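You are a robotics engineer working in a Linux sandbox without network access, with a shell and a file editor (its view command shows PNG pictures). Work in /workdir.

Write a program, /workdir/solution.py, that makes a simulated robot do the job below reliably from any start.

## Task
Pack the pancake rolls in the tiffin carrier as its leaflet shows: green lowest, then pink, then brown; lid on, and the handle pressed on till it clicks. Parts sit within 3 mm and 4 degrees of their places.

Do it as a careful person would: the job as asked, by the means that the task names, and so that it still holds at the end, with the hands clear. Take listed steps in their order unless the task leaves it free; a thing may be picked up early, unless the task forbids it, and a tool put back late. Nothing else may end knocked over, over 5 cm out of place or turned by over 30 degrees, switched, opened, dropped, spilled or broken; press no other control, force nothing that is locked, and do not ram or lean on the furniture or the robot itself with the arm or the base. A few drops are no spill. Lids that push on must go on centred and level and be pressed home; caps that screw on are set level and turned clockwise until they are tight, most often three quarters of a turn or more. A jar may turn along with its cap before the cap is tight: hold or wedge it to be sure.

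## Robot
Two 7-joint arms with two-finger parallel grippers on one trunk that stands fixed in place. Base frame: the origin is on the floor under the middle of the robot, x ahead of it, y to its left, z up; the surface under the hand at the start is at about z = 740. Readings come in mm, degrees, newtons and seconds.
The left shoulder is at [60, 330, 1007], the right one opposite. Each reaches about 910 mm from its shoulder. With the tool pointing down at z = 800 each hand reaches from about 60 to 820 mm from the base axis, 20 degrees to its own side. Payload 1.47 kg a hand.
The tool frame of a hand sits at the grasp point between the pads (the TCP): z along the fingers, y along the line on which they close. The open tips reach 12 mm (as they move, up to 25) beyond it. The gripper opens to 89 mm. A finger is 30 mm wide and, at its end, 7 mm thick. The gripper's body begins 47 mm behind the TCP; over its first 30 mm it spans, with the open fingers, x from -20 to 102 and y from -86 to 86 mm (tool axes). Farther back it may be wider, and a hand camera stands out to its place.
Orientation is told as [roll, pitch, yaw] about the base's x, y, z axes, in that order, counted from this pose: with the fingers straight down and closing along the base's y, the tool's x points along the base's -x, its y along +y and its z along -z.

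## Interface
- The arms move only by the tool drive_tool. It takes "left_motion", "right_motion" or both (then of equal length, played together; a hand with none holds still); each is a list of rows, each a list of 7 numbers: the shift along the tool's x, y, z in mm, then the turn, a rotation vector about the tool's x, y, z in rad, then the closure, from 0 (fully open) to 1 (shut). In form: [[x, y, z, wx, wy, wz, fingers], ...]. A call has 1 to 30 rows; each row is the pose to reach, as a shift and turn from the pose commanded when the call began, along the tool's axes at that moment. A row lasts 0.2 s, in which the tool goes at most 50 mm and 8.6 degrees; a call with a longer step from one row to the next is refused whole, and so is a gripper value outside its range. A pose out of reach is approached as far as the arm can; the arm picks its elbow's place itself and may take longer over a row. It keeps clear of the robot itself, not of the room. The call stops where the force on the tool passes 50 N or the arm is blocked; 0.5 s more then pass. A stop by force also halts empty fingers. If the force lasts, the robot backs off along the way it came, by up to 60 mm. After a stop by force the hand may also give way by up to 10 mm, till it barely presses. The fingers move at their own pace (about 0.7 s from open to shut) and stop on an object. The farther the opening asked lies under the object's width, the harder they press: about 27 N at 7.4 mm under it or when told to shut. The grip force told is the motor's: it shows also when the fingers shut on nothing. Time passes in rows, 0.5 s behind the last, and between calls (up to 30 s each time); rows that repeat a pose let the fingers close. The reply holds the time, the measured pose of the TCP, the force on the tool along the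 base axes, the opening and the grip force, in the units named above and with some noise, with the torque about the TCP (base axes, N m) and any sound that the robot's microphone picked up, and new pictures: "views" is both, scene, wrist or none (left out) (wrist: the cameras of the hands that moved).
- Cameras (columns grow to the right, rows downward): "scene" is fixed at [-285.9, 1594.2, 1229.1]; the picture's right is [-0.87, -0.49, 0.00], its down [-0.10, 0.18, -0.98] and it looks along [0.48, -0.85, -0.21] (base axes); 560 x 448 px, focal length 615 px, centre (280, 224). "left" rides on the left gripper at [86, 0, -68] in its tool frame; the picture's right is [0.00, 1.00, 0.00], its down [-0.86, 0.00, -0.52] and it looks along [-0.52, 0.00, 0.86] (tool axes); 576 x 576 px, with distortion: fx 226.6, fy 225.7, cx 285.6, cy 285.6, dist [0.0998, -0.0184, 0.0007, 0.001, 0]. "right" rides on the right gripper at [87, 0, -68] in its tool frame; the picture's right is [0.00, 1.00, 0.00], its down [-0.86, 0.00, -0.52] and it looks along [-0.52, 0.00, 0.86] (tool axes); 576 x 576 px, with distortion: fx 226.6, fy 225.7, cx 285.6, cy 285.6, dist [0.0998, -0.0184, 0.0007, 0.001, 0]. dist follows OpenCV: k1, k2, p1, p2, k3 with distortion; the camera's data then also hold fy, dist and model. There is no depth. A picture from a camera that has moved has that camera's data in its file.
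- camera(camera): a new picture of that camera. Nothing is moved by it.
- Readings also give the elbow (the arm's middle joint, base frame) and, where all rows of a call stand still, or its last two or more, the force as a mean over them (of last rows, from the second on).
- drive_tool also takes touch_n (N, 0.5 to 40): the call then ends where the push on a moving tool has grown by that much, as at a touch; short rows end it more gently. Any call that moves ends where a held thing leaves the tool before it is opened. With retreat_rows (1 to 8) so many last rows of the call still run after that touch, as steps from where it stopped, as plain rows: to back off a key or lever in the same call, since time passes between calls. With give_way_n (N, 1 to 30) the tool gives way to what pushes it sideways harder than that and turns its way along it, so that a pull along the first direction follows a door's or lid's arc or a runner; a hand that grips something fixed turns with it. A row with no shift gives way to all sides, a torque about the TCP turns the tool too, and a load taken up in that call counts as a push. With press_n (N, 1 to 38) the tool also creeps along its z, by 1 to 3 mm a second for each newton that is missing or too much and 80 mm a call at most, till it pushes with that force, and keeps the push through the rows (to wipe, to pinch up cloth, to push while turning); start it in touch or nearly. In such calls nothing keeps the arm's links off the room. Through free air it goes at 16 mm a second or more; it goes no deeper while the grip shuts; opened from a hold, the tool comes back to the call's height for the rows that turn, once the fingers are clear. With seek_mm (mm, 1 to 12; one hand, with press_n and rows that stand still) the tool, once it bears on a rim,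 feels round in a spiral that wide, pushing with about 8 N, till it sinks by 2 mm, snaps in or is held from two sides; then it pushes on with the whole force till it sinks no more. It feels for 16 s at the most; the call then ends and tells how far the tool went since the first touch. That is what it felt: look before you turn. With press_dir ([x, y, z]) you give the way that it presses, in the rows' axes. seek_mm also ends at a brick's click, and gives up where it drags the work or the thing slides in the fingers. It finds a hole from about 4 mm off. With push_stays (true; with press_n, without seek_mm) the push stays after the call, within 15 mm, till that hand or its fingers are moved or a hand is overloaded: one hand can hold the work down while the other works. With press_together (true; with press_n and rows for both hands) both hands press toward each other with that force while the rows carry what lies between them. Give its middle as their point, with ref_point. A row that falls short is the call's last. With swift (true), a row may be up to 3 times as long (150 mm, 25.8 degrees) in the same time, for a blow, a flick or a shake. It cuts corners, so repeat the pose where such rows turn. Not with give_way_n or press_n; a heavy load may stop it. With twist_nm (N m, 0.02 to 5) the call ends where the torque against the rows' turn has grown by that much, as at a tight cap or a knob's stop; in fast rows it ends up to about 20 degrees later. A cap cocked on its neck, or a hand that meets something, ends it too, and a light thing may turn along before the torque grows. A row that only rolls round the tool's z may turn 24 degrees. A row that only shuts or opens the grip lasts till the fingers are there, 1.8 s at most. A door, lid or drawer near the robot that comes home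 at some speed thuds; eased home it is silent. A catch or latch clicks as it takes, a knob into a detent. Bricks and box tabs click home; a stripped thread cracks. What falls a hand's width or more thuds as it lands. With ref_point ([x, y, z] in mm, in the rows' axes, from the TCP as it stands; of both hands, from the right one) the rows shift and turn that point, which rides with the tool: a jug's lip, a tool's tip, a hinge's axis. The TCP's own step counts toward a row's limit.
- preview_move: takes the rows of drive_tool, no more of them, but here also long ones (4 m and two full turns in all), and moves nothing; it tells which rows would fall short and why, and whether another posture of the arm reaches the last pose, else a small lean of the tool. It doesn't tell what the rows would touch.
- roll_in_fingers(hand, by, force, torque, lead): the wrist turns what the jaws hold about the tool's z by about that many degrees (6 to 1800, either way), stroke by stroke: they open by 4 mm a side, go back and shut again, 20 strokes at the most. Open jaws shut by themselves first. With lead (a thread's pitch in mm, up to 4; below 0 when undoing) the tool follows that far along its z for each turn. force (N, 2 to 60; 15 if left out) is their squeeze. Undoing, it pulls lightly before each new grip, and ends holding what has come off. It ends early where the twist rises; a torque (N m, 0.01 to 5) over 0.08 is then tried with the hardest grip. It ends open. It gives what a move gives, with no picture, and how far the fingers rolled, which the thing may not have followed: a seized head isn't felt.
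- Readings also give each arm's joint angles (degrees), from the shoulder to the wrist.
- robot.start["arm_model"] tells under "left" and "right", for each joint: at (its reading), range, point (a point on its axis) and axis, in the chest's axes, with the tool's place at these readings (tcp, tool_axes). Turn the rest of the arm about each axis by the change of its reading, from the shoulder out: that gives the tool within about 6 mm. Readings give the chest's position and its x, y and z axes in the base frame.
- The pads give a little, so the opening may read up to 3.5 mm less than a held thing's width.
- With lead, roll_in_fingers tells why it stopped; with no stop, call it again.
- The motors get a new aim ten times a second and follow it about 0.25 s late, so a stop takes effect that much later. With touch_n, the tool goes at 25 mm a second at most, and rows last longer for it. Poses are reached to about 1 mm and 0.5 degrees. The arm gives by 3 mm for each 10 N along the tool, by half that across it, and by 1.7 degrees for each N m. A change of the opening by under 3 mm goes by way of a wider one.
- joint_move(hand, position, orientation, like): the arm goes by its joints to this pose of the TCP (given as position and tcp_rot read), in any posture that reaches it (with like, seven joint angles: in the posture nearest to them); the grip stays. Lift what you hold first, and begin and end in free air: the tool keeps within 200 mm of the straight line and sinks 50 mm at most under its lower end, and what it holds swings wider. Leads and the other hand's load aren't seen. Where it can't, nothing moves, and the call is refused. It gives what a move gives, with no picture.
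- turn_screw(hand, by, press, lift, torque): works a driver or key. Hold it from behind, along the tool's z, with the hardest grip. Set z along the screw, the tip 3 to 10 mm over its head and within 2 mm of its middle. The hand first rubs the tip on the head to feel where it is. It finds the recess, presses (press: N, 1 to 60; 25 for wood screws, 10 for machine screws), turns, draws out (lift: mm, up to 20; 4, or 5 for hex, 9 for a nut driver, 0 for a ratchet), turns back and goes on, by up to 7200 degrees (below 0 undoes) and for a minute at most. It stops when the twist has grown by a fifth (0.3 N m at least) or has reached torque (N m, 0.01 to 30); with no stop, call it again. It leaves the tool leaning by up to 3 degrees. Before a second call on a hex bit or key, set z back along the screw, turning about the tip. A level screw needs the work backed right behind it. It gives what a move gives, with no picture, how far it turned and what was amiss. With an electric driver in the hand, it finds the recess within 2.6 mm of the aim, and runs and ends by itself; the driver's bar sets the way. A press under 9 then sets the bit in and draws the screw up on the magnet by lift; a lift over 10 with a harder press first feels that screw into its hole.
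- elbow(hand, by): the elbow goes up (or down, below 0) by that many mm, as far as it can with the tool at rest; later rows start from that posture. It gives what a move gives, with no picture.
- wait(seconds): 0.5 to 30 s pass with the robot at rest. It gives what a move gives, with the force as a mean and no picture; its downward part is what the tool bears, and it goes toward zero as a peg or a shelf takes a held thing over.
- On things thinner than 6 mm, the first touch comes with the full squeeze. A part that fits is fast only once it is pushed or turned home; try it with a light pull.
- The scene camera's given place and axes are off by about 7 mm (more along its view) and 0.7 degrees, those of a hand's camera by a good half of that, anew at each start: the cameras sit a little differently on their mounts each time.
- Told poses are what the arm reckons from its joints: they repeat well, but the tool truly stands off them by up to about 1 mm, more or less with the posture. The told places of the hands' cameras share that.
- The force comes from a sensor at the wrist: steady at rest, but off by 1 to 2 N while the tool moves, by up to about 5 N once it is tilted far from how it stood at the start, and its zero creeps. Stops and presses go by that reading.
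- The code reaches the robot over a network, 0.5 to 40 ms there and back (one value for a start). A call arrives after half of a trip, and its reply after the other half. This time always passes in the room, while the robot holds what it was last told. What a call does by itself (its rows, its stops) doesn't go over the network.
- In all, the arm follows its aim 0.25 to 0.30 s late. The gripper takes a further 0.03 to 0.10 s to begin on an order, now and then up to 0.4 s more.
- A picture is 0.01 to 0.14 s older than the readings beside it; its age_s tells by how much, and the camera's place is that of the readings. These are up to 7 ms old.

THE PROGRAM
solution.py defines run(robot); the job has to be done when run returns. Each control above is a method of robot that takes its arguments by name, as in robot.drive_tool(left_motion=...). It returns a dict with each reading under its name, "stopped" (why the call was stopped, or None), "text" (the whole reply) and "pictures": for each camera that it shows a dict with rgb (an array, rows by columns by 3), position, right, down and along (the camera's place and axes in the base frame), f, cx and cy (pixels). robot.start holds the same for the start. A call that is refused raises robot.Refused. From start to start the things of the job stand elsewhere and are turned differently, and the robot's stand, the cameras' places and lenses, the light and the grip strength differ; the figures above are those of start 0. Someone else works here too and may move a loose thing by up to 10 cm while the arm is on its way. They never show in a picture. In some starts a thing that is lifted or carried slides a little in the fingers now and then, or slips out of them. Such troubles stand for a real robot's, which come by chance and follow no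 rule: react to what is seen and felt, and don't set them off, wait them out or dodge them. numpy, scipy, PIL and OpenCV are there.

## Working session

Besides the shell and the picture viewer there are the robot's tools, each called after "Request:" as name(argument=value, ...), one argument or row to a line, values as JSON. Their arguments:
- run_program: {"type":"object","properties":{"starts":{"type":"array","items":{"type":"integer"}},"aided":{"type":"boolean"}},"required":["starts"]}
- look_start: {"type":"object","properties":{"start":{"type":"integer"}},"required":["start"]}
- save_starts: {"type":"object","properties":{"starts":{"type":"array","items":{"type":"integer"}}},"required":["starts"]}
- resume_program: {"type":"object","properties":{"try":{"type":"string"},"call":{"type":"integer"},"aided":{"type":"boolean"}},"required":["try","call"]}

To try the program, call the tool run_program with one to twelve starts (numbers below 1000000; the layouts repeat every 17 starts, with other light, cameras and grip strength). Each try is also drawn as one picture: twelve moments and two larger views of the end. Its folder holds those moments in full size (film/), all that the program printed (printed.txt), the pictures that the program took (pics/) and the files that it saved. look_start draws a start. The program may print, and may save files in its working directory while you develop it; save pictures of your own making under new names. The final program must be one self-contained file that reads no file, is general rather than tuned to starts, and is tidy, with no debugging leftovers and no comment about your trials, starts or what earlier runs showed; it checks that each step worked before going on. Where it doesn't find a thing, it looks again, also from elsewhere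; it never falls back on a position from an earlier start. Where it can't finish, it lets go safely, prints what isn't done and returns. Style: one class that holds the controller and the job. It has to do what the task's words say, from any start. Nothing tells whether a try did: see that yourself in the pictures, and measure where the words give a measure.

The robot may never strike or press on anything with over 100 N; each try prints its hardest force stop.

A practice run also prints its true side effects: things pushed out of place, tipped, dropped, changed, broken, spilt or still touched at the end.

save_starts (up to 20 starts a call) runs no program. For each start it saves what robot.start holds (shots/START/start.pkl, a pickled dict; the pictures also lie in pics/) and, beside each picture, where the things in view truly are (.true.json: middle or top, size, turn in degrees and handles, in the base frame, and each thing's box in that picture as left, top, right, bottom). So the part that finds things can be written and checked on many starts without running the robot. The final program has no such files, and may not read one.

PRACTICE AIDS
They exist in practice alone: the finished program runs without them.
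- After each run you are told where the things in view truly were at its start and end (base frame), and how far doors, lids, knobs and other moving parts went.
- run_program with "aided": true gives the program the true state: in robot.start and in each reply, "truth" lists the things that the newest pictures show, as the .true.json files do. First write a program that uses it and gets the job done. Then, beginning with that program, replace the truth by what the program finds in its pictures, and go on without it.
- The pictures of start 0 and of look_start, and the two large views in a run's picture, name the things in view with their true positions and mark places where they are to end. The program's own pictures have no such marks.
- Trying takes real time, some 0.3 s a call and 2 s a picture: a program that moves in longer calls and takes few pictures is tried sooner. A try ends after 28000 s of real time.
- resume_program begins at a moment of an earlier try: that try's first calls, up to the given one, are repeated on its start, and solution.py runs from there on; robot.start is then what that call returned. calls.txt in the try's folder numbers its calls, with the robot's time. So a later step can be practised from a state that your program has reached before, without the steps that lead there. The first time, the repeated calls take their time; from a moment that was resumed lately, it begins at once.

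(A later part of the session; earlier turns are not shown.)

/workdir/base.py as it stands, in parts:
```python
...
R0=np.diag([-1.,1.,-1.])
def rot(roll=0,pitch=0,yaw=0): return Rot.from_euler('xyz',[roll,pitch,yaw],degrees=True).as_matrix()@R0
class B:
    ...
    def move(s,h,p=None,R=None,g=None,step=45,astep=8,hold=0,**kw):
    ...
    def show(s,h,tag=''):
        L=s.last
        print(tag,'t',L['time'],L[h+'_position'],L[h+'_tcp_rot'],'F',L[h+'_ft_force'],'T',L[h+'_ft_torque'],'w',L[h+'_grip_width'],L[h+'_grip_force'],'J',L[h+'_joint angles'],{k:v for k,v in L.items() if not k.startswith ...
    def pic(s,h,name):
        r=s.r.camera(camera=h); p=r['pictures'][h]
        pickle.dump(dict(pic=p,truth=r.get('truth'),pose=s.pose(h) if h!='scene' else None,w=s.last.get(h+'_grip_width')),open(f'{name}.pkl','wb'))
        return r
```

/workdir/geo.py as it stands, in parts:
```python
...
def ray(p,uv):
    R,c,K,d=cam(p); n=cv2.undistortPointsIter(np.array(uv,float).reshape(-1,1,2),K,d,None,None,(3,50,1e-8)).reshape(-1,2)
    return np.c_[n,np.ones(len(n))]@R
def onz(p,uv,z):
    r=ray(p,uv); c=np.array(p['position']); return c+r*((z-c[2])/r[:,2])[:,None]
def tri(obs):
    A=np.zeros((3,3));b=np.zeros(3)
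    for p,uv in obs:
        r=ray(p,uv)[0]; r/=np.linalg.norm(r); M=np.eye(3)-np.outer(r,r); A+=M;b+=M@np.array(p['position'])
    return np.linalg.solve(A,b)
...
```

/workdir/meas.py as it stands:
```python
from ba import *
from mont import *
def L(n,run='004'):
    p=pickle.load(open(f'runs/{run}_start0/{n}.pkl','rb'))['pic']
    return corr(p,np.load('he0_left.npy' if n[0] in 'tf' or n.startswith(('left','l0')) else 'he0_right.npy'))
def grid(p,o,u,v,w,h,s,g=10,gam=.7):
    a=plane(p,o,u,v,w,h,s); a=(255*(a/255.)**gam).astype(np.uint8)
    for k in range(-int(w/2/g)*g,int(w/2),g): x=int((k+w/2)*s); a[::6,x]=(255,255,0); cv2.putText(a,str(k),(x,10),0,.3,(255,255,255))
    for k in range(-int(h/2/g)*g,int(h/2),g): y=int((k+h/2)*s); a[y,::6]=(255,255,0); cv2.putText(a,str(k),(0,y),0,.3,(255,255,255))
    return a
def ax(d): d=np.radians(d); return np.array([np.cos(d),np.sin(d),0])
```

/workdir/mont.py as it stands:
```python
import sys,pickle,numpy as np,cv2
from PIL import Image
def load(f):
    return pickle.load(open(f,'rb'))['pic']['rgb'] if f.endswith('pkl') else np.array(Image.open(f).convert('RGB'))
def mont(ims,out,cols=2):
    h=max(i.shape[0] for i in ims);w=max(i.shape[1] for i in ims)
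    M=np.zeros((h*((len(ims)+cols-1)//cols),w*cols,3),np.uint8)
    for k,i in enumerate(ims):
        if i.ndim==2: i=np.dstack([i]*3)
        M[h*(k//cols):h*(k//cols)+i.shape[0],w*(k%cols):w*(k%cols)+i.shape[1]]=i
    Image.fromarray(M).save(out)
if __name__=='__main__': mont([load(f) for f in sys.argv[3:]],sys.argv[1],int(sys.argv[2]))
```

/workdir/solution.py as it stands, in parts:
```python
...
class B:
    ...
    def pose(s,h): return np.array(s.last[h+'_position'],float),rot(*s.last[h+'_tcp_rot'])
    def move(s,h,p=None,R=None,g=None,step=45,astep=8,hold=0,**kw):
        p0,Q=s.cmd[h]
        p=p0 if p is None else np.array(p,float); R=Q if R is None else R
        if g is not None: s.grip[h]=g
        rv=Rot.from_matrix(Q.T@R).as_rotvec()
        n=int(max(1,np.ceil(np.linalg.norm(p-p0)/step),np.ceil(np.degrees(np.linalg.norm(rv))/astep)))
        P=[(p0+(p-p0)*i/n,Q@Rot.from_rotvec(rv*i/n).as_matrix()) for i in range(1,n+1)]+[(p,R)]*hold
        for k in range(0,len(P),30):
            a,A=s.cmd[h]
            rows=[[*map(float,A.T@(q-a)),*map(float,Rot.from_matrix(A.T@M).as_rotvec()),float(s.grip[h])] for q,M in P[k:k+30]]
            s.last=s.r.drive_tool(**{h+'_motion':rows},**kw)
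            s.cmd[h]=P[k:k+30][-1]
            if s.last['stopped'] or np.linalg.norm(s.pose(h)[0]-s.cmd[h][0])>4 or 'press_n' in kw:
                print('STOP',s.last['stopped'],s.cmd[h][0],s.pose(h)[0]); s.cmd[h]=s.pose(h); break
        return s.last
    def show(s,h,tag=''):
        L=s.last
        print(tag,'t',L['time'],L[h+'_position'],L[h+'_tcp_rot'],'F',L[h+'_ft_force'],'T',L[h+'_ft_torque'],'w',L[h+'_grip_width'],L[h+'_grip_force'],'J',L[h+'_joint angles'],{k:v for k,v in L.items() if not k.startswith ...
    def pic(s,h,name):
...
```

View /workdir/pics/a.png

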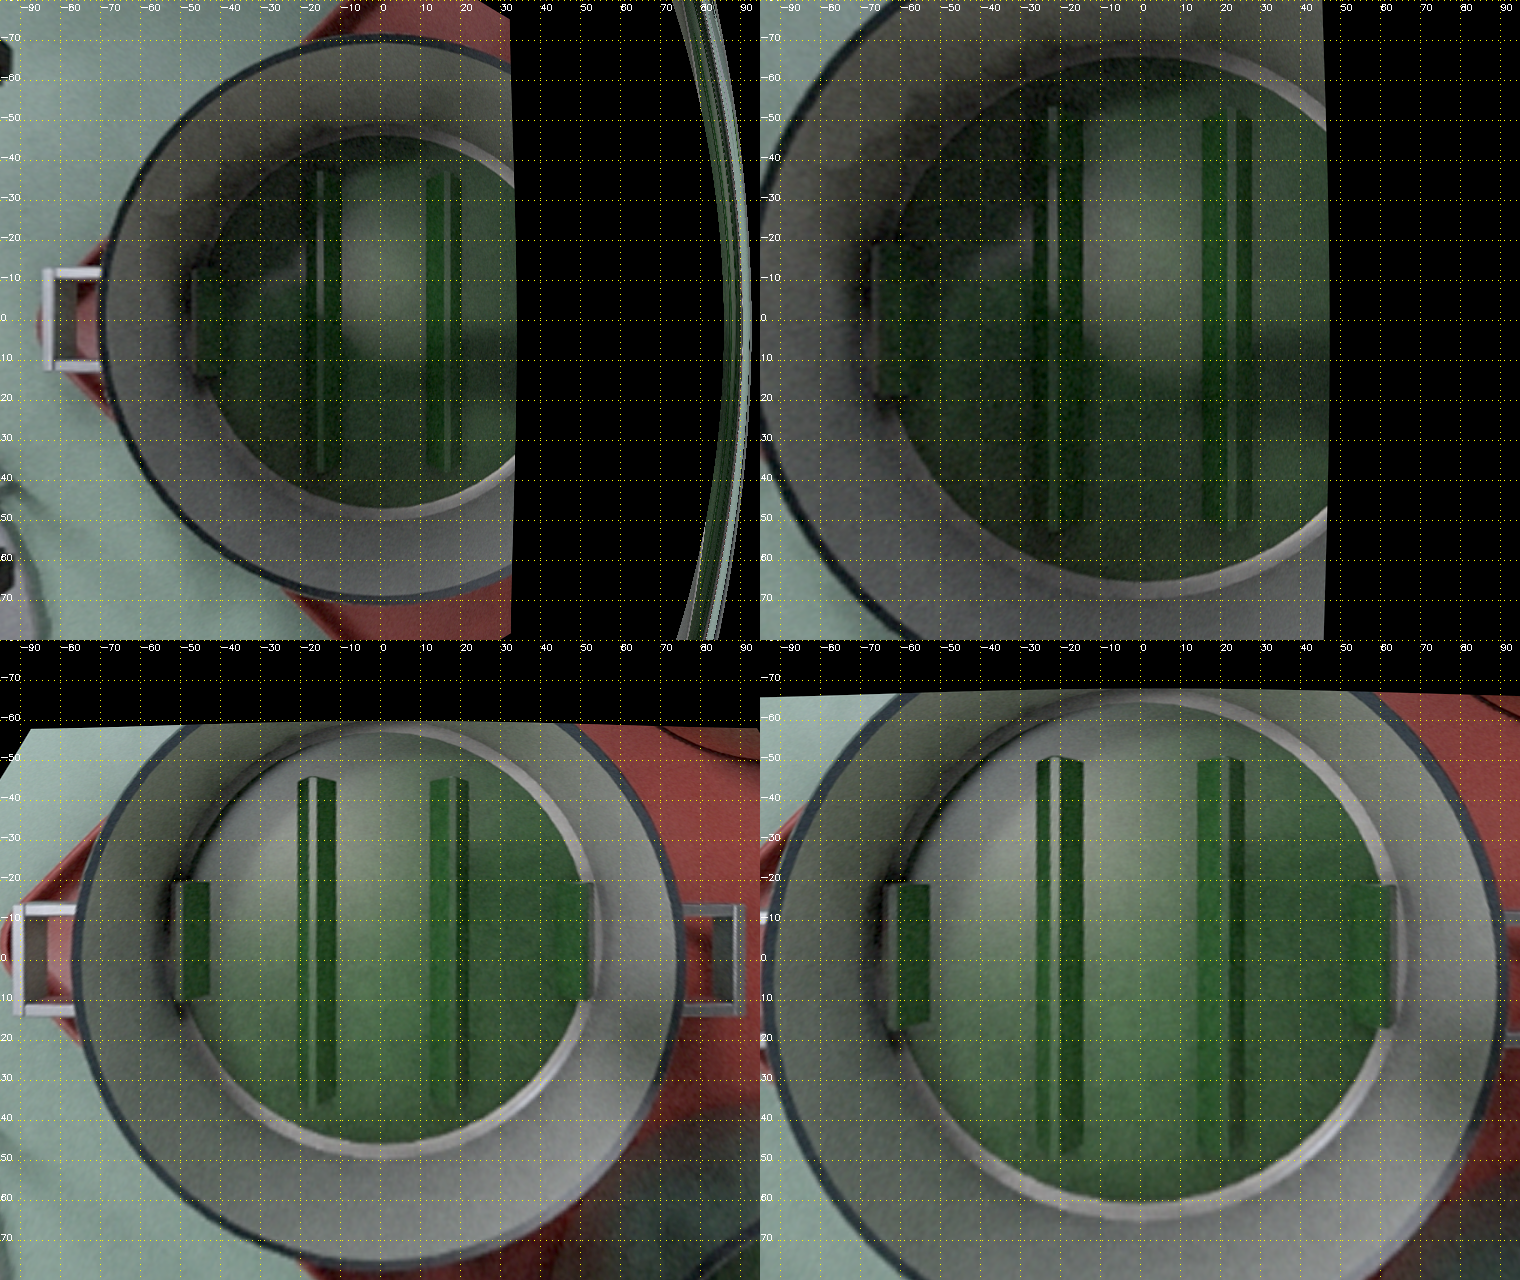

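View /workdir/pics/b.png

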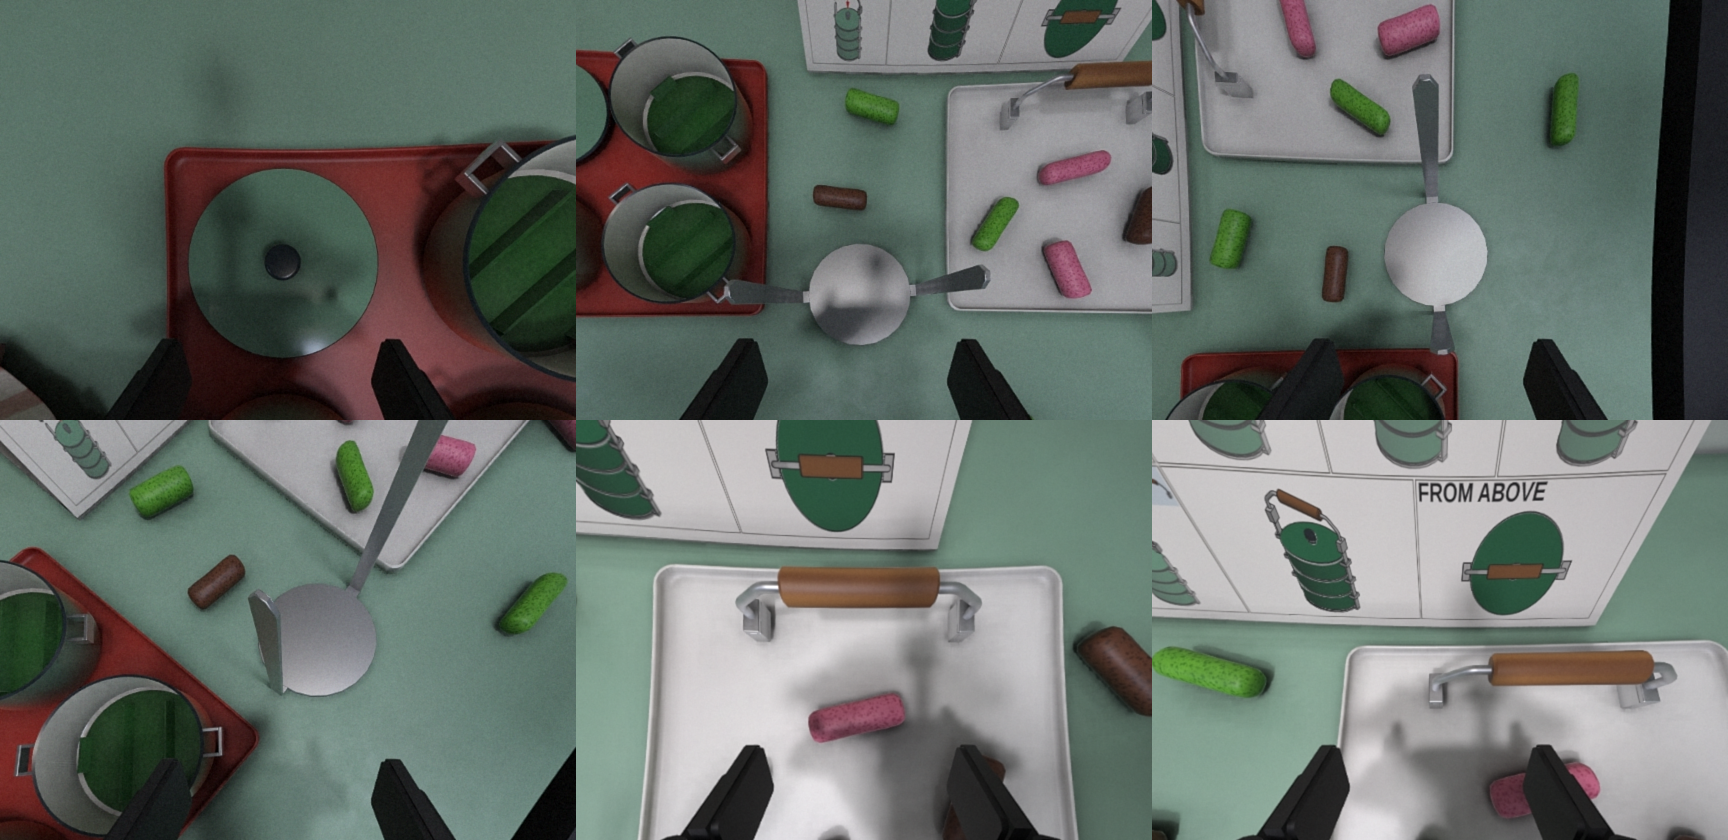

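```bash
cd /workdir; python3 -c "
from meas import *
u,v=ax(45),ax(-45); Z=np.array([0,0,-1.])
ims=[]
def add(p,o,a,b,w,h,s):
    ims.append(grid(p,o,a,b,w,h,s)); d=p['position']-o; print(len(ims),np.array([d@a,d@b,d@np.cross(a,b)]))
add(L('t3','003'),np.array([543,280,748]),u,v,170,75,4.5)
add(L('left09'),np.array([717,460,748]),ax(0),ax(-90),170,75,4.5)
add(L('right08'),np.array([728,-220,778]),ax(-90),Z,190,85,4)
add(L('right11'),np.array([728,-220,803]),ax(-90),ax(180),190,85,4)
add(L('h1','003'),np.array([728,-220,778]),ax(-90),Z,190,85,4)
add(L('left02'),np.array([717,460,760]),ax(-35),Z,190,85,4)
mont(ims,'pics/a.png',2); ims=[]
c=np.array([485,60,900])
add(L('left12'),c+80.5*ax(94),ax(4),Z,40,60,7)
add(L('left13'),c-80.5*ax(94),ax(4),Z,40,60,7)
add(L('left14'),c+80.5*ax(94),ax(4),Z,40,60,7)
add(L('left14'),c+80.5*ax(94),ax(94),Z,40,60,7)
add(L('f2','003'),c+80.5*ax(94),ax(4),Z,40,60,7)
mont(ims,'pics/b.png',5)
"
```

```text
1 [-106.29   -1.7  -136.92]
2 [ -13.63    1.37 -183.27]
3 [   1.14 -157.31  -78.4 ]
4 [   1.05   -6.31 -116.73]
5 [   2.54 -152.93  -83.82]
6 [  21.01 -186.07 -286.99]
1 [ -10.88 -164.    -81.41]
2 [   0.58 -160.46  117.09]
3 [ -42.01 -107.04   42.5 ]
4 [  42.5  -107.04   42.01]
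5 [ -13.71 -115.7    84.04]
```

View /workdir/pics/a.png

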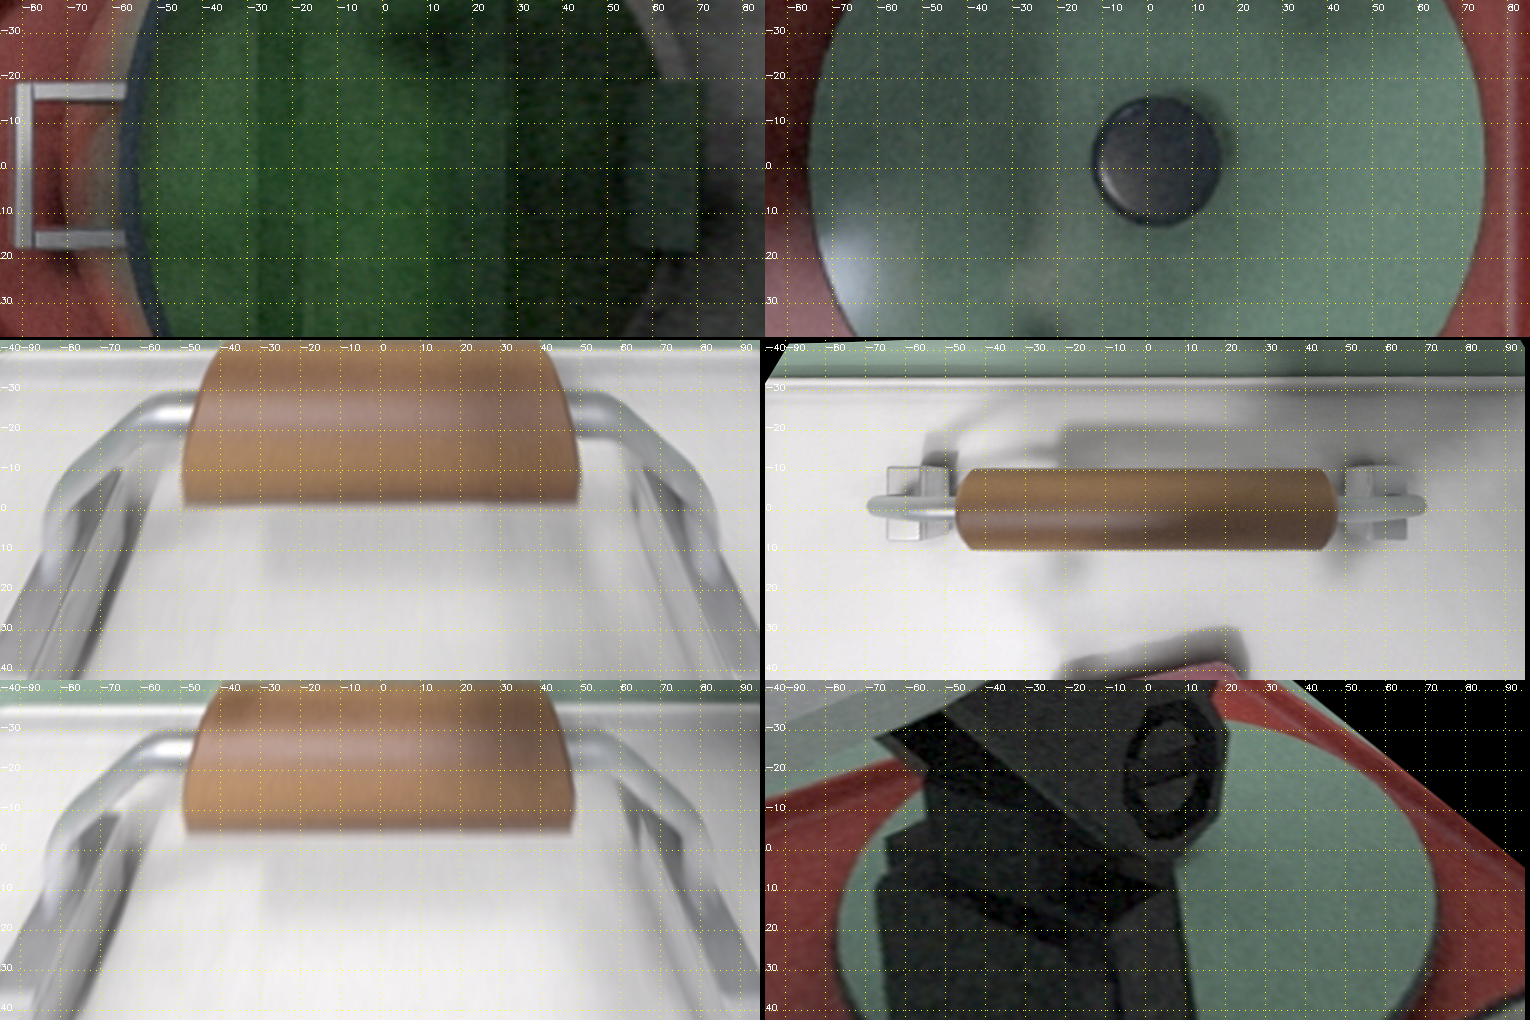

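View /workdir/pics/b.png

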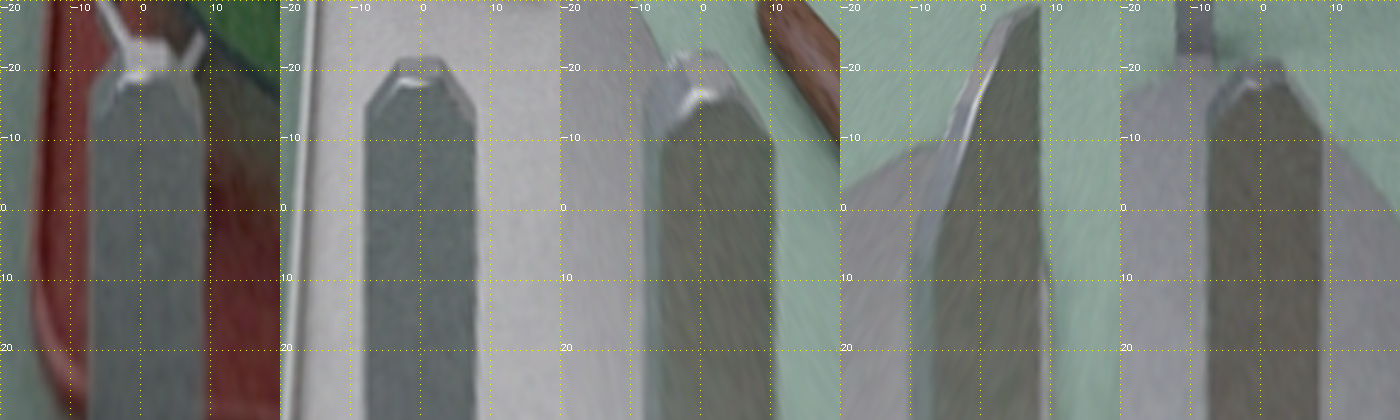

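```bash
cd /workdir; cat > gm.py <<'E'
import numpy as np
from scipy.spatial.transform import Rotation as Rot
def loft(a,b,step):
    # a,b: (x0,x1,y0,y1,z)
    a,b=np.array(a,float),np.array(b,float); out=[]
    n=int(abs(a-b).max()/step)+2
    for i,t in enumerate(np.linspace(0,1,n)):
        x0,x1,y0,y1,z=a+(b-a)*t
        X,Y=np.meshgrid(np.linspace(x0,x1,int((x1-x0)/step)+2),np.linspace(y0,y1,int((y1-y0)/step)+2))
        k=np.ones(X.shape,bool)
        if 0<i<n-1:k[1:-1,1:-1]=0
        out.append(np.c_[X[k],Y[k],np.full(k.sum(),z)])
    return np.vstack(out)
def tip(w): return np.sqrt(55**2-(w/2-9)**2)-29.8
def hand(w,s=3):
    y,t=w/2,tip(w)
    f=np.vstack([loft((-13,13,y,y+6.5,t),(-15.5,15.5,y,y+7,t-3),s),loft((-15.5,15.5,y,y+7,t-3),(-15.5,15.5,y,y+7,t-40),s),loft((-9,9,y+7,y+13.5,t-11),(-9,9,y+7,y+13.5,t-45),s),
      loft((-15,15,y+5,y+17.5,t-43),(-15,15,y+5,y+17.5,t-51),s),loft((-6,6,y+10,y+18,t-49),(-6,6,y+20,y+51,t-69),s),loft((-6,6,y+20,y+51,t-69),(-6,6,40,55,-75),s)])
    b=np.vstack([loft((-22,27,-52,52,-52),(-37,37,-48,48,-150),s*2),loft((-58,-35,-17,17,-82),(-58,-35,-17,17,-120),s*2),loft((72,104,-14,14,-66),(72,108,-14,14,-100),s*2),loft((70,82,-6,6,-88),(35,45,-6,6,-127),s*2),loft((-38,38,-40,54,-150),(-38,38,-40,54,-200),s*2)])
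    return np.vstack([f,f*[1,-1,1],b])
def box(P,c,h):
    q=abs(P-c)-h; return np.linalg.norm(np.maximum(q,0),axis=1)+np.minimum(q.max(1),0)
if __name__=='__main__':
  H=hand(31)
  for bed,nb in((42,[]),(42,[0]),(0,[42,-42])):
    res=[]
    for th in range(-20,41,5):
      for ph in range(0,36,5):
        for off in(0,5,10,15,20):
          for sh,up in((0,1),(2,2),(4,3),(7,5)):
            R=Rot.from_euler('YX',[0,0]).as_matrix()
            R=Rot.from_euler('x',ph,degrees=True).as_matrix()@Rot.from_euler('y',th,degrees=True).as_matrix()@np.diag([-1,1,-1.])
            c=np.array([off*np.sign(th+.1),bed-sh*(bed>0),12+up]); dep=8-13*abs(np.sin(np.radians(th)))
            P=(H-[0,0,tip(27)-dep/np.cos(np.radians(th))])@R.T+c
            post=box(P*[1,1,1],np.array([0,81,80]),np.array([8,2,92])).min(); post=min(post,box(P,np.array([0,-81,80]),np.array([8,2,92])).min())
            r=np.hypot(P[:,0],P[:,1]); wall=box(np.c_[r,P[:,2]],np.array([79,0]),np.array([10,41])).min()
            ay=abs(P[:,1]); fl=(P[:,2]-np.clip(7-abs(ay-21),0,6)-np.clip(ay-56,0,6)).min()
            n=min([99]+[(np.hypot((P[:,1]-b),(P[:,2]-12)*13.5/12)-13.5).min() for b in nb])
            res.append((sh,min(post-1,wall,n+1),th,ph,off,post,wall,fl,n))
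    print(bed,nb)
    for sh in(0,2,4,7):
      for ph in(0,5,10,15,20,25,30):
        r=max([r for r in res if r[0]==sh and r[3]==ph],key=lambda r:r[1])
        if r[1]>0 and (bed or (sh==0 and ph<15)): print('  sh %d min %.1f th %d ph %d off %d post %.1f wall %.1f floor %.1f nb %.1f'%r)
E
python3 gm.py
```

```text
42 []
  sh 0 min 0.3 th -15 ph 20 off 0 post 2.0 wall 0.3 floor -5.9 nb 99.0
  sh 0 min 1.5 th -5 ph 25 off 0 post 2.6 wall 1.5 floor -6.0 nb 99.0
  sh 0 min 2.9 th -20 ph 30 off 0 post 11.7 wall 2.9 floor -5.9 nb 99.0
  sh 2 min 0.1 th 25 ph 10 off 0 post 1.5 wall 0.1 floor -3.2 nb 99.0
  sh 2 min 1.1 th -20 ph 15 off 0 post 6.4 wall 1.1 floor -5.2 nb 99.0
  sh 2 min 2.2 th -20 ph 20 off 0 post 7.9 wall 2.2 floor -6.9 nb 99.0
  sh 2 min 3.4 th -20 ph 25 off 0 post 10.4 wall 3.4 floor -7.0 nb 99.0
  sh 2 min 4.9 th -20 ph 30 off 0 post 10.8 wall 4.9 floor -6.9 nb 99.0
  sh 4 min 0.2 th -20 ph 5 off 5 post 1.4 wall 0.2 floor -0.3 nb 99.0
  sh 4 min 2.1 th 25 ph 10 off 0 post 3.5 wall 2.1 floor -2.0 nb 99.0
  sh 4 min 3.1 th -20 ph 15 off 0 post 6.8 wall 3.1 floor -3.7 nb 99.0
  sh 4 min 4.1 th -20 ph 20 off 0 post 8.5 wall 4.1 floor -5.9 nb 99.0
  sh 4 min 5.4 th -20 ph 25 off 0 post 11.6 wall 5.4 floor -7.4 nb 99.0
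  sh 4 min 6.9 th 20 ph 30 off 0 post 8.4 wall 6.9 floor -7.9 nb 99.0
  sh 7 min 0.7 th 30 ph 0 off 0 post 6.3 wall 0.7 floor 3.7 nb 99.0
  sh 7 min 3.0 th 30 ph 5 off 0 post 6.3 wall 3.0 floor 1.9 nb 99.0
  sh 7 min 5.0 th 25 ph 10 off 0 post 6.5 wall 5.0 floor 0.6 nb 99.0
  sh 7 min 6.0 th -20 ph 15 off 0 post 7.6 wall 6.0 floor -1.1 nb 99.0
  sh 7 min 7.1 th -20 ph 20 off 0 post 9.3 wall 7.1 floor -2.4 nb 99.0
  sh 7 min 8.4 th -20 ph 25 off 0 post 12.7 wall 8.4 floor -4.5 nb 99.0
  sh 7 min 6.0 th 20 ph 30 off 0 post 7.0 wall 7.7 floor -6.6 nb 99.0
42 [0]
0 [42, -42]
  sh 0 min 1.6 th -20 ph 0 off 0 post 15.3 wall 25.7 floor -0.8 nb 0.6
  sh 0 min 0.5 th -20 ph 5 off 0 post 11.3 wall 19.9 floor -2.7 nb -0.5
  sh 0 min 0.1 th 40 ph 10 off 0 post 25.6 wall 3.9 floor -4.5 nb -0.9
```

```bash
cd /workdir; python3 -c "
from ba import *
def line(obs):
  A=[];b=[]
  for s,uv,dx in obs:
    p=pickle.load(open(f'shots/{s}/start.pkl','rb'))['pictures']['scene']
    for r in ray(p,uv):
      n=np.array([r[2],-r[0]]);n/=np.linalg.norm(n); A.append(n); b.append(n@(p['position'][[0,2]]-[dx,0]))
  x=np.linalg.lstsq(A,b,rcond=None)[0]; print(x,np.array(A)@x-b)
line([(0,[[0,93],[290,93]],0),(9,[[0,34],[230,25]],0),(2,[[0,42],[240,17]],0),(4,[[0,52],[250,17]],50),(5,[[0,62],[290,55]],50),(7,[[0,48],[230,16]],50)])
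p=pickle.load(open(f'shots/0/start.pkl','rb'))['pictures']['scene']
r=ray(p,[[264,150]])[0]
for x in(1000,1030,1060):print('corner',p['position']+r*(x-p['position'][0])/r[0])
q=pickle.load(open(f'shots/14/start.pkl','rb'))['pictures']['scene'];r=ray(q,[[298,60]])[0]
for x in(1000,1030,1060):print('corner',q['position']+r*(x-q['position'][0])/r[0])
q=pickle.load(open('runs/003_start0/leaf1.pkl','rb'))['pic'];r=ray(q,[[575-840/1.5,575-100-352/1.5]])[0]
for x in(1000,1030,1060):print('corner',q['position']+r*(x-q['position'][0])/r[0])
print('leaf top',tri([(q,[[575-622/1.5,575-100-97/1.5]]),(p,[[243,160]])]), onz(q,[[575-666/1.5,575-100-689/1.5]],740))
"
cat base.py > solution.py; cat >> solution.py <<'E'
def ax(d): d=np.radians(d); return np.array([np.cos(d),np.sin(d),0])
Z=np.array([0,0,1.])
def tip(w): return np.sqrt(55**2-(w/2-9)**2)-29.8
def G(w): return 1-w/89
def att(az,th=0,ph=0): return Rot.from_euler('ZXY',[az+180,ph,th],degrees=True).as_matrix()@R0
def tr(b,*names):
    for t in b.r.camera(camera='scene')['truth']:
        if any(n in t['name'] for n in names): print('    ',t['name'],t['centre'],t['yaw'],t['tilt'],t['foot_top_z'])
def tin(b,c,foot,n):
    h='left'; F=np.array([485,60,0.])
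    R=att(45,15); g=np.array([*c,789-24])+69.5*ax(135)-R[:,2]*tip(3)
    b.move(h,g+Z*70,R,g=G(24),hold=1); b.pic(h,n+'a'); b.move(h,g,step=20,hold=1); b.move(h,g=1,hold=2); b.show(h,'grip')
    b.move(h,g+Z*40,step=10); b.move(h,g+Z*200,step=30,hold=2); b.show(h,'lift'); b.pic(h,n+'b'); tr(b,'tin')
    R=att(94,15); g=F+Z*(foot+21)+69.5*ax(184)-R[:,2]*tip(3)
    b.move(h,g+Z*(944-foot),R,step=30); b.move(h,g+Z*(890-foot),step=15,hold=2); b.pic(h,n+'c'); tr(b,'tin')
    b.move(h,g+Z*(872-foot),step=5,touch_n=5); b.show(h,'in'); b.pic(h,n+'d')
    b.move(h,g-Z*8,step=5,touch_n=5); b.show(h,'down'); print(g); tr(b,'tin','frame')
    b.move(h,g=G(18),hold=1); b.move(h,g+Z*(944-foot)); tr(b,'tin','frame')
def run(robot):
    b=B(robot)
    b.move('left',[430,250,1040],rot(0,0,90)); b.move('left',[430,330,1040],rot(0,0,180))
    b.move('right',[430,-250,1040],rot(0,0,-90)); b.move('right',[380,-280,1040],rot(0,0,-180))
    tin(b,(543,280),744,'t1')
    b.move('left',[350,380,1040],att(0))
    h='right'
    R=att(-32,25,10); c=np.array([579,-120,756.]); g=c-R[:,2]*(tip(27)-3)
    b.move(h,g+Z*60,R,g=G(45),hold=1); b.pic(h,'r0'); b.move(h,g,step=15,hold=1); b.show(h); b.pic(h,'r1')
    for w in(31,27.5,27,26.5,26,25.5):
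        b.move(h,g=G(w),hold=1); b.show(h,w)
    b.move(h,g+Z*100,step=20,hold=2); b.show(h); b.pic(h,'r2'); tr(b,'green')
E
```

```text
[ 760.48 1235.83] [ -8.2   -9.44   4.28  27.12   6.21  11.37   7.51  -0.28 -44.61  20.27  -8.17  -5.88]
corner [1000.   -570.1   998.71]
corner [1030.   -620.6   993.33]
corner [1060.   -671.09  987.96]
corner [1000.  -567.3 1052.9]
corner [1030.   -610.89 1049.26]
corner [1060.   -654.47 1045.62]
corner [1000.   -556.2   787.18]
corner [1030.   -595.19  766.67]
corner [1060.   -634.19  746.16]
leaf top [ 909.06 -271.09  994.76] [[ 794.27 -287.73  740.  ]]
```

Request:
run_program(
  starts=[0],
  aided=true,
)

```text
start 0: the program ran to its end; ended at 51 s after 37 calls; force stops 0; side effects: none; picture: runs/005_start0/film.png
truly, at the start (base frame, mm): carrier frame middle [485.0, 60.0, 830.0], turned -86.0 degrees; enamel tin middle [543.0, 280.0, 766.0], turned -135.0 degrees; green pancake roll middle [745.0, 44.0, 752.0], turned 74.0 degrees; green pancake roll middle [579.0, -120.0, 756.0], turned 148.0 degrees; green pancake roll middle [325.0, -117.0, 752.0], turned 90.0 degrees; enamel tin middle [543.0, 460.0, 766.0], turned -135.0 degrees; pink pancake roll middle [518.0, -206.0, 756.0], turned -161.0 degrees; pink pancake roll middle [424.0, -350.0, 752.0], turned -21.0 degrees; pink pancake roll middle [651.0, -218.0, 756.0], turned -77.0 degrees; enamel tin middle [717.0, 280.0, 766.0], turned -135.0 degrees; brown pancake roll middle [687.0, -423.0, 752.0], turned 39.0 degrees; brown pancake roll middle [619.0, 88.0, 752.0], turned -96.0 degrees; brown pancake roll middle [587.0, -305.0, 756.0], turned -20.0 degrees; enamel lid middle [717.0, 460.0, 762.0], turned -90.0 degrees; carrier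 handle middle [728.0, -220.0, 778.0], turned -90.0 degrees; white parts tray middle [618.0, -220.0, 746.0], turned -90.0 degrees
truly, at the end (base frame, mm): carrier frame middle [485.0, 59.0, 830.0], turned -87.0 degrees; enamel tin middle [485.0, 58.0, 767.0], turned -88.0 degrees; green pancake roll middle [745.0, 44.0, 752.0], turned 74.0 degrees; green pancake roll middle [669.0, -110.0, 756.0], turned 146.0 degrees; green pancake roll middle [325.0, -117.0, 752.0], turned 90.0 degrees; enamel tin middle [543.0, 460.0, 766.0], turned -135.0 degrees; pink pancake roll middle [518.0, -206.0, 756.0], turned -161.0 degrees; pink pancake roll middle [424.0, -350.0, 752.0], turned -21.0 degrees; pink pancake roll middle [651.0, -218.0, 756.0], turned -77.0 degrees; enamel tin middle [717.0, 280.0, 766.0], turned -135.0 degrees; brown pancake roll middle [687.0, -423.0, 752.0], turned 39.0 degrees; brown pancake roll middle [619.0, 88.0, 752.0], turned -96.0 degrees; brown pancake roll middle [587.0, -305.0, 756.0], turned -20.0 degrees; enamel lid middle [717.0, 460.0, 762.0], turned -90.0 degrees; carrier handle middle [728.0, -220.0, 778.0], turned -90.0 degrees; white parts tray middle [618.0, -220.0, 746.0], turned -90.0 degrees
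22078 780.84507367] [416.5  49.2 789.6]
down t 32.6 [416.5, 49.2, 789.6] [-0.1, 15.0, -86.2] F [0.3, 0.3, 0.4] T [-0.03, 0.08, 0.0] w 5.9 26.3 J [14.6, 23.3, 29.2, 120.1, -26.7, 53.9, 155.3] {'stopped': "stopped in row 28 (left hand): the force on the tool changed by as much as was asked; the commanded pose now lies on the row's line, as far along as the tool got", 'stopped in row 28 (left hand)': "the force on the tool changed by as much as was asked; the commanded pose now lies on the row's line, as far along as the tool got"}
[416.11499133  48.77822078 788.84507367]
     carrier frame [485.0, 59.0, 830.0] -87.0 0 [740.0, 920.0]
     enamel tin [485.0, 58.0, 768.0] -88.0 1 [745.0, 792.0]
     enamel tin [543.0, 460.0, 766.0] -135.0 0 [744.0, 789.0]
     enamel tin [717.0, 280.0, 766.0] -135.0 0 [744.0, 789.0]
     carrier frame [485.0, 59.0, 830.0] -87.0 0 [740.0, 920.0]
     enamel tin [485.0, 58.0, 767.0] -88.0 0 [745.0, 790.0]
     enamel tin [543.0, 460.0, 766.0] -135.0 0 [744.0, 789.0]
     enamel tin [717.0, 280.0, 766.0] -135.0 0 [744.0, 789.0]
 t 42.5 [573.0, -112.8, 776.0] [10.8, 24.5, 152.4] F [-0.2, -0.2, 1.0] T [0.02, -0.02, 0.0] w 44.9 0.0 J [26.4, 31.8, 4.7, 109.3, -43.7, 44.4, 93.6] {}
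31 t 43.7 [572.9, -112.8, 776.0] [10.8, 24.5, 152.4] F [0.1, 0.0, -0.1] T [0.0, 0.01, 0.0] w 30.8 0.1 J [26.3, 31.8, 4.7, 109.3, -43.7, 44.4, 93.6] {}
27.5 t 44.7 [572.9, -112.9, 776.0] [10.8, 24.5, 152.4] F [0.2, 0.0, -0.4] T [-0.01, 0.0, -0.01] w 27.7 0.1 J [26.3, 31.8, 4.7, 109.3, -43.7, 44.4, 93.6] {}
27 t 45.7 [573.0, -112.9, 776.0] [10.8, 24.5, 152.4] F [0.2, 0.0, 0.0] T [0.01, 0.02, -0.02] w 27.7 0.0 J [26.3, 31.8, 4.7, 109.3, -43.7, 44.4, 93.6] {}
26.5 t 46.6 [573.0, -112.9, 776.0] [10.8, 24.5, 152.4] F [0.2, -0.1, -0.2] T [0.01, 0.01, 0.0] w 26.5 0.1 J [26.3, 31.8, 4.7, 109.3, -43.7, 44.4, 93.6] {}
26 t 47.6 [573.0, -112.9, 776.0] [10.8, 24.5, 152.4] F [0.2, 0.1, 0.0] T [0.0, 0.02, -0.01] w 26.5 0.1 J [26.3, 31.8, 4.7, 109.3, -43.7, 44.4, 93.6] {}
25.5 t 48.6 [572.9, -112.8, 776.0] [10.8, 24.5, 152.4] F [0.4, 0.1, 0.0] T [0.0, 0.05, -0.02] w 26.5 0.0 J [26.3, 31.8, 4.7, 109.3, -43.7, 44.4, 93.6] {}
 t 50.5 [572.5, -113.3, 875.3] [10.8, 24.5, 152.4] F [0.1, -0.4, 0.0] T [0.06, 0.02, 0.01] w 26.5 0.0 J [25.3, 21.1, 7.2, 108.1, -36.8, 54.2, 84.8] {}
     green pancake roll [745.0, 44.0, 752.0] 74.0 0 [740.0, 764.0]
     green pancake roll [669.0, -110.0, 756.0] 146.0 0 [744.0, 768.0]
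     green pancake roll [325.0, -117.0, 752.0] 90.0 0 [740.0, 764.0]
```

```bash
cd /workdir; R=runs/005_start0; cut -c1-170 $R/printed.txt | grep -v "543.0, 460\|717.0, 280" | head -8;  python3 mont.py pics/a.png 3 $R/t1a.pkl $R/t1b.pkl $R/t1c.pkl $R/t1d.pkl $R/r0.pkl $R/r1.pkl
```

```text
grip t 17.1 [488.9, 324.4, 788.8] [-0.3, 14.9, -135.0] F [-0.9, 0.1, 0.3] T [0.06, 0.04, -0.03] w 5.9 26.4 J [-4.5, 8.1, 6.2, 144.1, -34.4, 21.2, 78.2] {}
lift t 20.6 [489.7, 324.1, 988.8] [-0.2, 14.9, -135.0] F [-0.3, 0.3, -1.3] T [0.03, 0.04, -0.02] w 5.9 26.2 J [-2.4, -15.4, 7.7, 132.3, -11.8, 54.1, 56.5] {}
     enamel tin [541.0, 279.0, 967.0] -137.0 0 [944.0, 991.0]
     enamel tin [484.0, 58.0, 913.0] -88.0 1 [889.0, 936.0]
in t 26.4 [416.4, 48.1, 916.6] [-0.1, 15.0, -86.1] F [1.1, -0.1, -1.3] T [0.0, 0.07, 0.08] w 5.5 26.2 J [10.6, 10.2, 34.4, 113.7, -16.4, 70.3, 146.4] {}
STOP stopped in row 28 (left hand): the force on the tool changed by as much as was asked; the commanded pose now lies on the row's line, as far along as the tool got [41
down t 32.6 [416.5, 49.2, 789.6] [-0.1, 15.0, -86.2] F [0.3, 0.3, 0.4] T [-0.03, 0.08, 0.0] w 5.9 26.3 J [14.6, 23.3, 29.2, 120.1, -26.7, 53.9, 155.3] {'stopped': "stoppe
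[416.11499133  48.77822078 788.84507367]
```

View /workdir/pics/a.png

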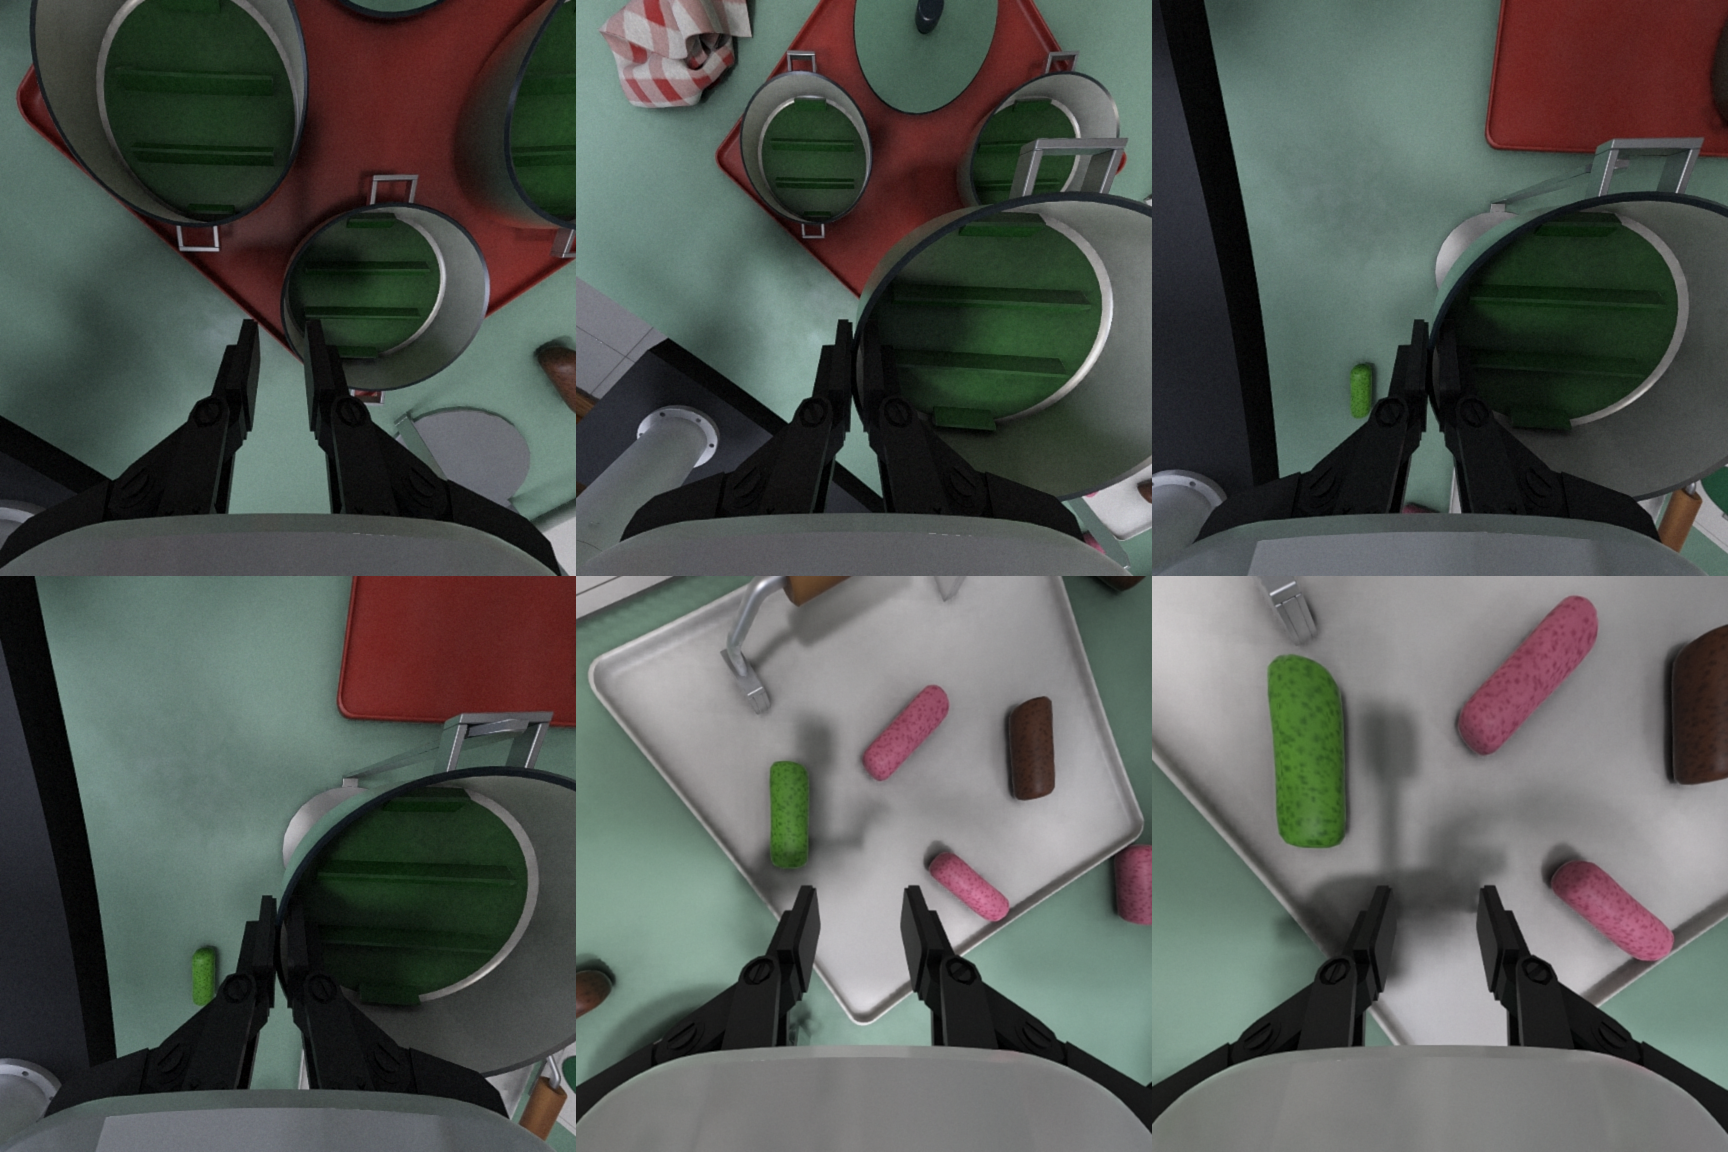

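```bash
cd /workdir; python3 - <<'E'
s=open('solution.py').read()
s=s.replace("""'J',L[h+'_joint angles'],{k:v for k,v in L.items() if not k.startswith(('left','right','chest','time','text','pictures','truth','arm_model')) and v})""","""[l[:90] for l in L['text'].split(chr(10)) if not l.startswith(('left_','right_','chest','time','truth'))] or '')""").replace(",'T',L[h+'_ft_torque']","").replace("print('STOP',s.last['stopped'],s.cmd[h][0],s.pose(h)[0]); ","")
s=s[:s.index('def run(robot)')]
s+='''
def tr(b,*names,near=(485,60)):
    print('    ',[(t['name'][:12],*map(int,t['centre']),int(t['yaw']),t['tilt'],*map(int,t['foot_top_z'])) for t in b.r.camera(camera=b.eye)['truth'] if np.hypot(*(np.array(t['centre'][:2])-near[:2]))<70 and 'tray' not in t['name']])
def roll(b,h,c,az,bed,ph,foot,n,w=25.8,sh=2,th=25):
    b.eye=h
    R=att(az,th,ph); c=np.array(c,float); g=c-R[:,2]*(tip(27)-2)
    b.move(h,[*g[:2],970],R,g=G(42)); b.move(h,g+Z*40); b.move(h,g,step=15,hold=1)
    b.move(h,g=G(w),hold=2); b.show(h,'grip')
    b.move(h,[*g[:2],970],step=30,hold=2); b.show(h,'up'); b.pic(h,n+'a'); tr(b,near=c)
    R=att(4,th,ph); c=np.array([485,58,foot+4+12+3.])+ax(93)*(42-sh)*bed; g=c-R[:,2]*(tip(27)-2)
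    b.move(h,[*g[:2],970],R); b.move(h,g+Z*45-ax(93)*bed*10,step=25,hold=1)
    b.move(h,g-Z*5,step=3,touch_n=2); b.show(h,'down'); print(g.round(1)); b.pic(h,n+'b'); tr(b)
    b.move(h,g=G(31),hold=1); tr(b); b.move(h,b.cmd[h][0]-R[:,2]*40,step=10); tr(b); b.move(h,[*g[:2],970])
'''
open('exp.py','w').write(s)
s+='''
def run(robot):
    b=B(robot); h='right'
    print(att(0,25,10)[:,2])
    for w in(40,25.8,40,25.4,40,25,40,26.2,40,26.6,25.9,25.2,24.5,23.5,22.5,21.3,20,18.5):
        b.move(h,g=G(w)); print((w,b.last['right_grip_width'],b.last['time']),end=' ')
    print()
    sg=np.sign(att(0,25,10)[1,2])
    roll(b,h,(669,-110,756),-34,1,12*sg,745,'a')
    roll(b,h,(518,-206,756),19,-1,-12*sg,745,'b',w=26.4)
    roll(b,h,(587,-305,756),-20,0,0,745,'c',w=25,th=15)
    print(' '*1500)
'''
open('solution.py','w').write(s)
E
tail -2 runs/005_start0/calls.txt
```

```text
36 50.6 s camera
37 50.6 s camera
```

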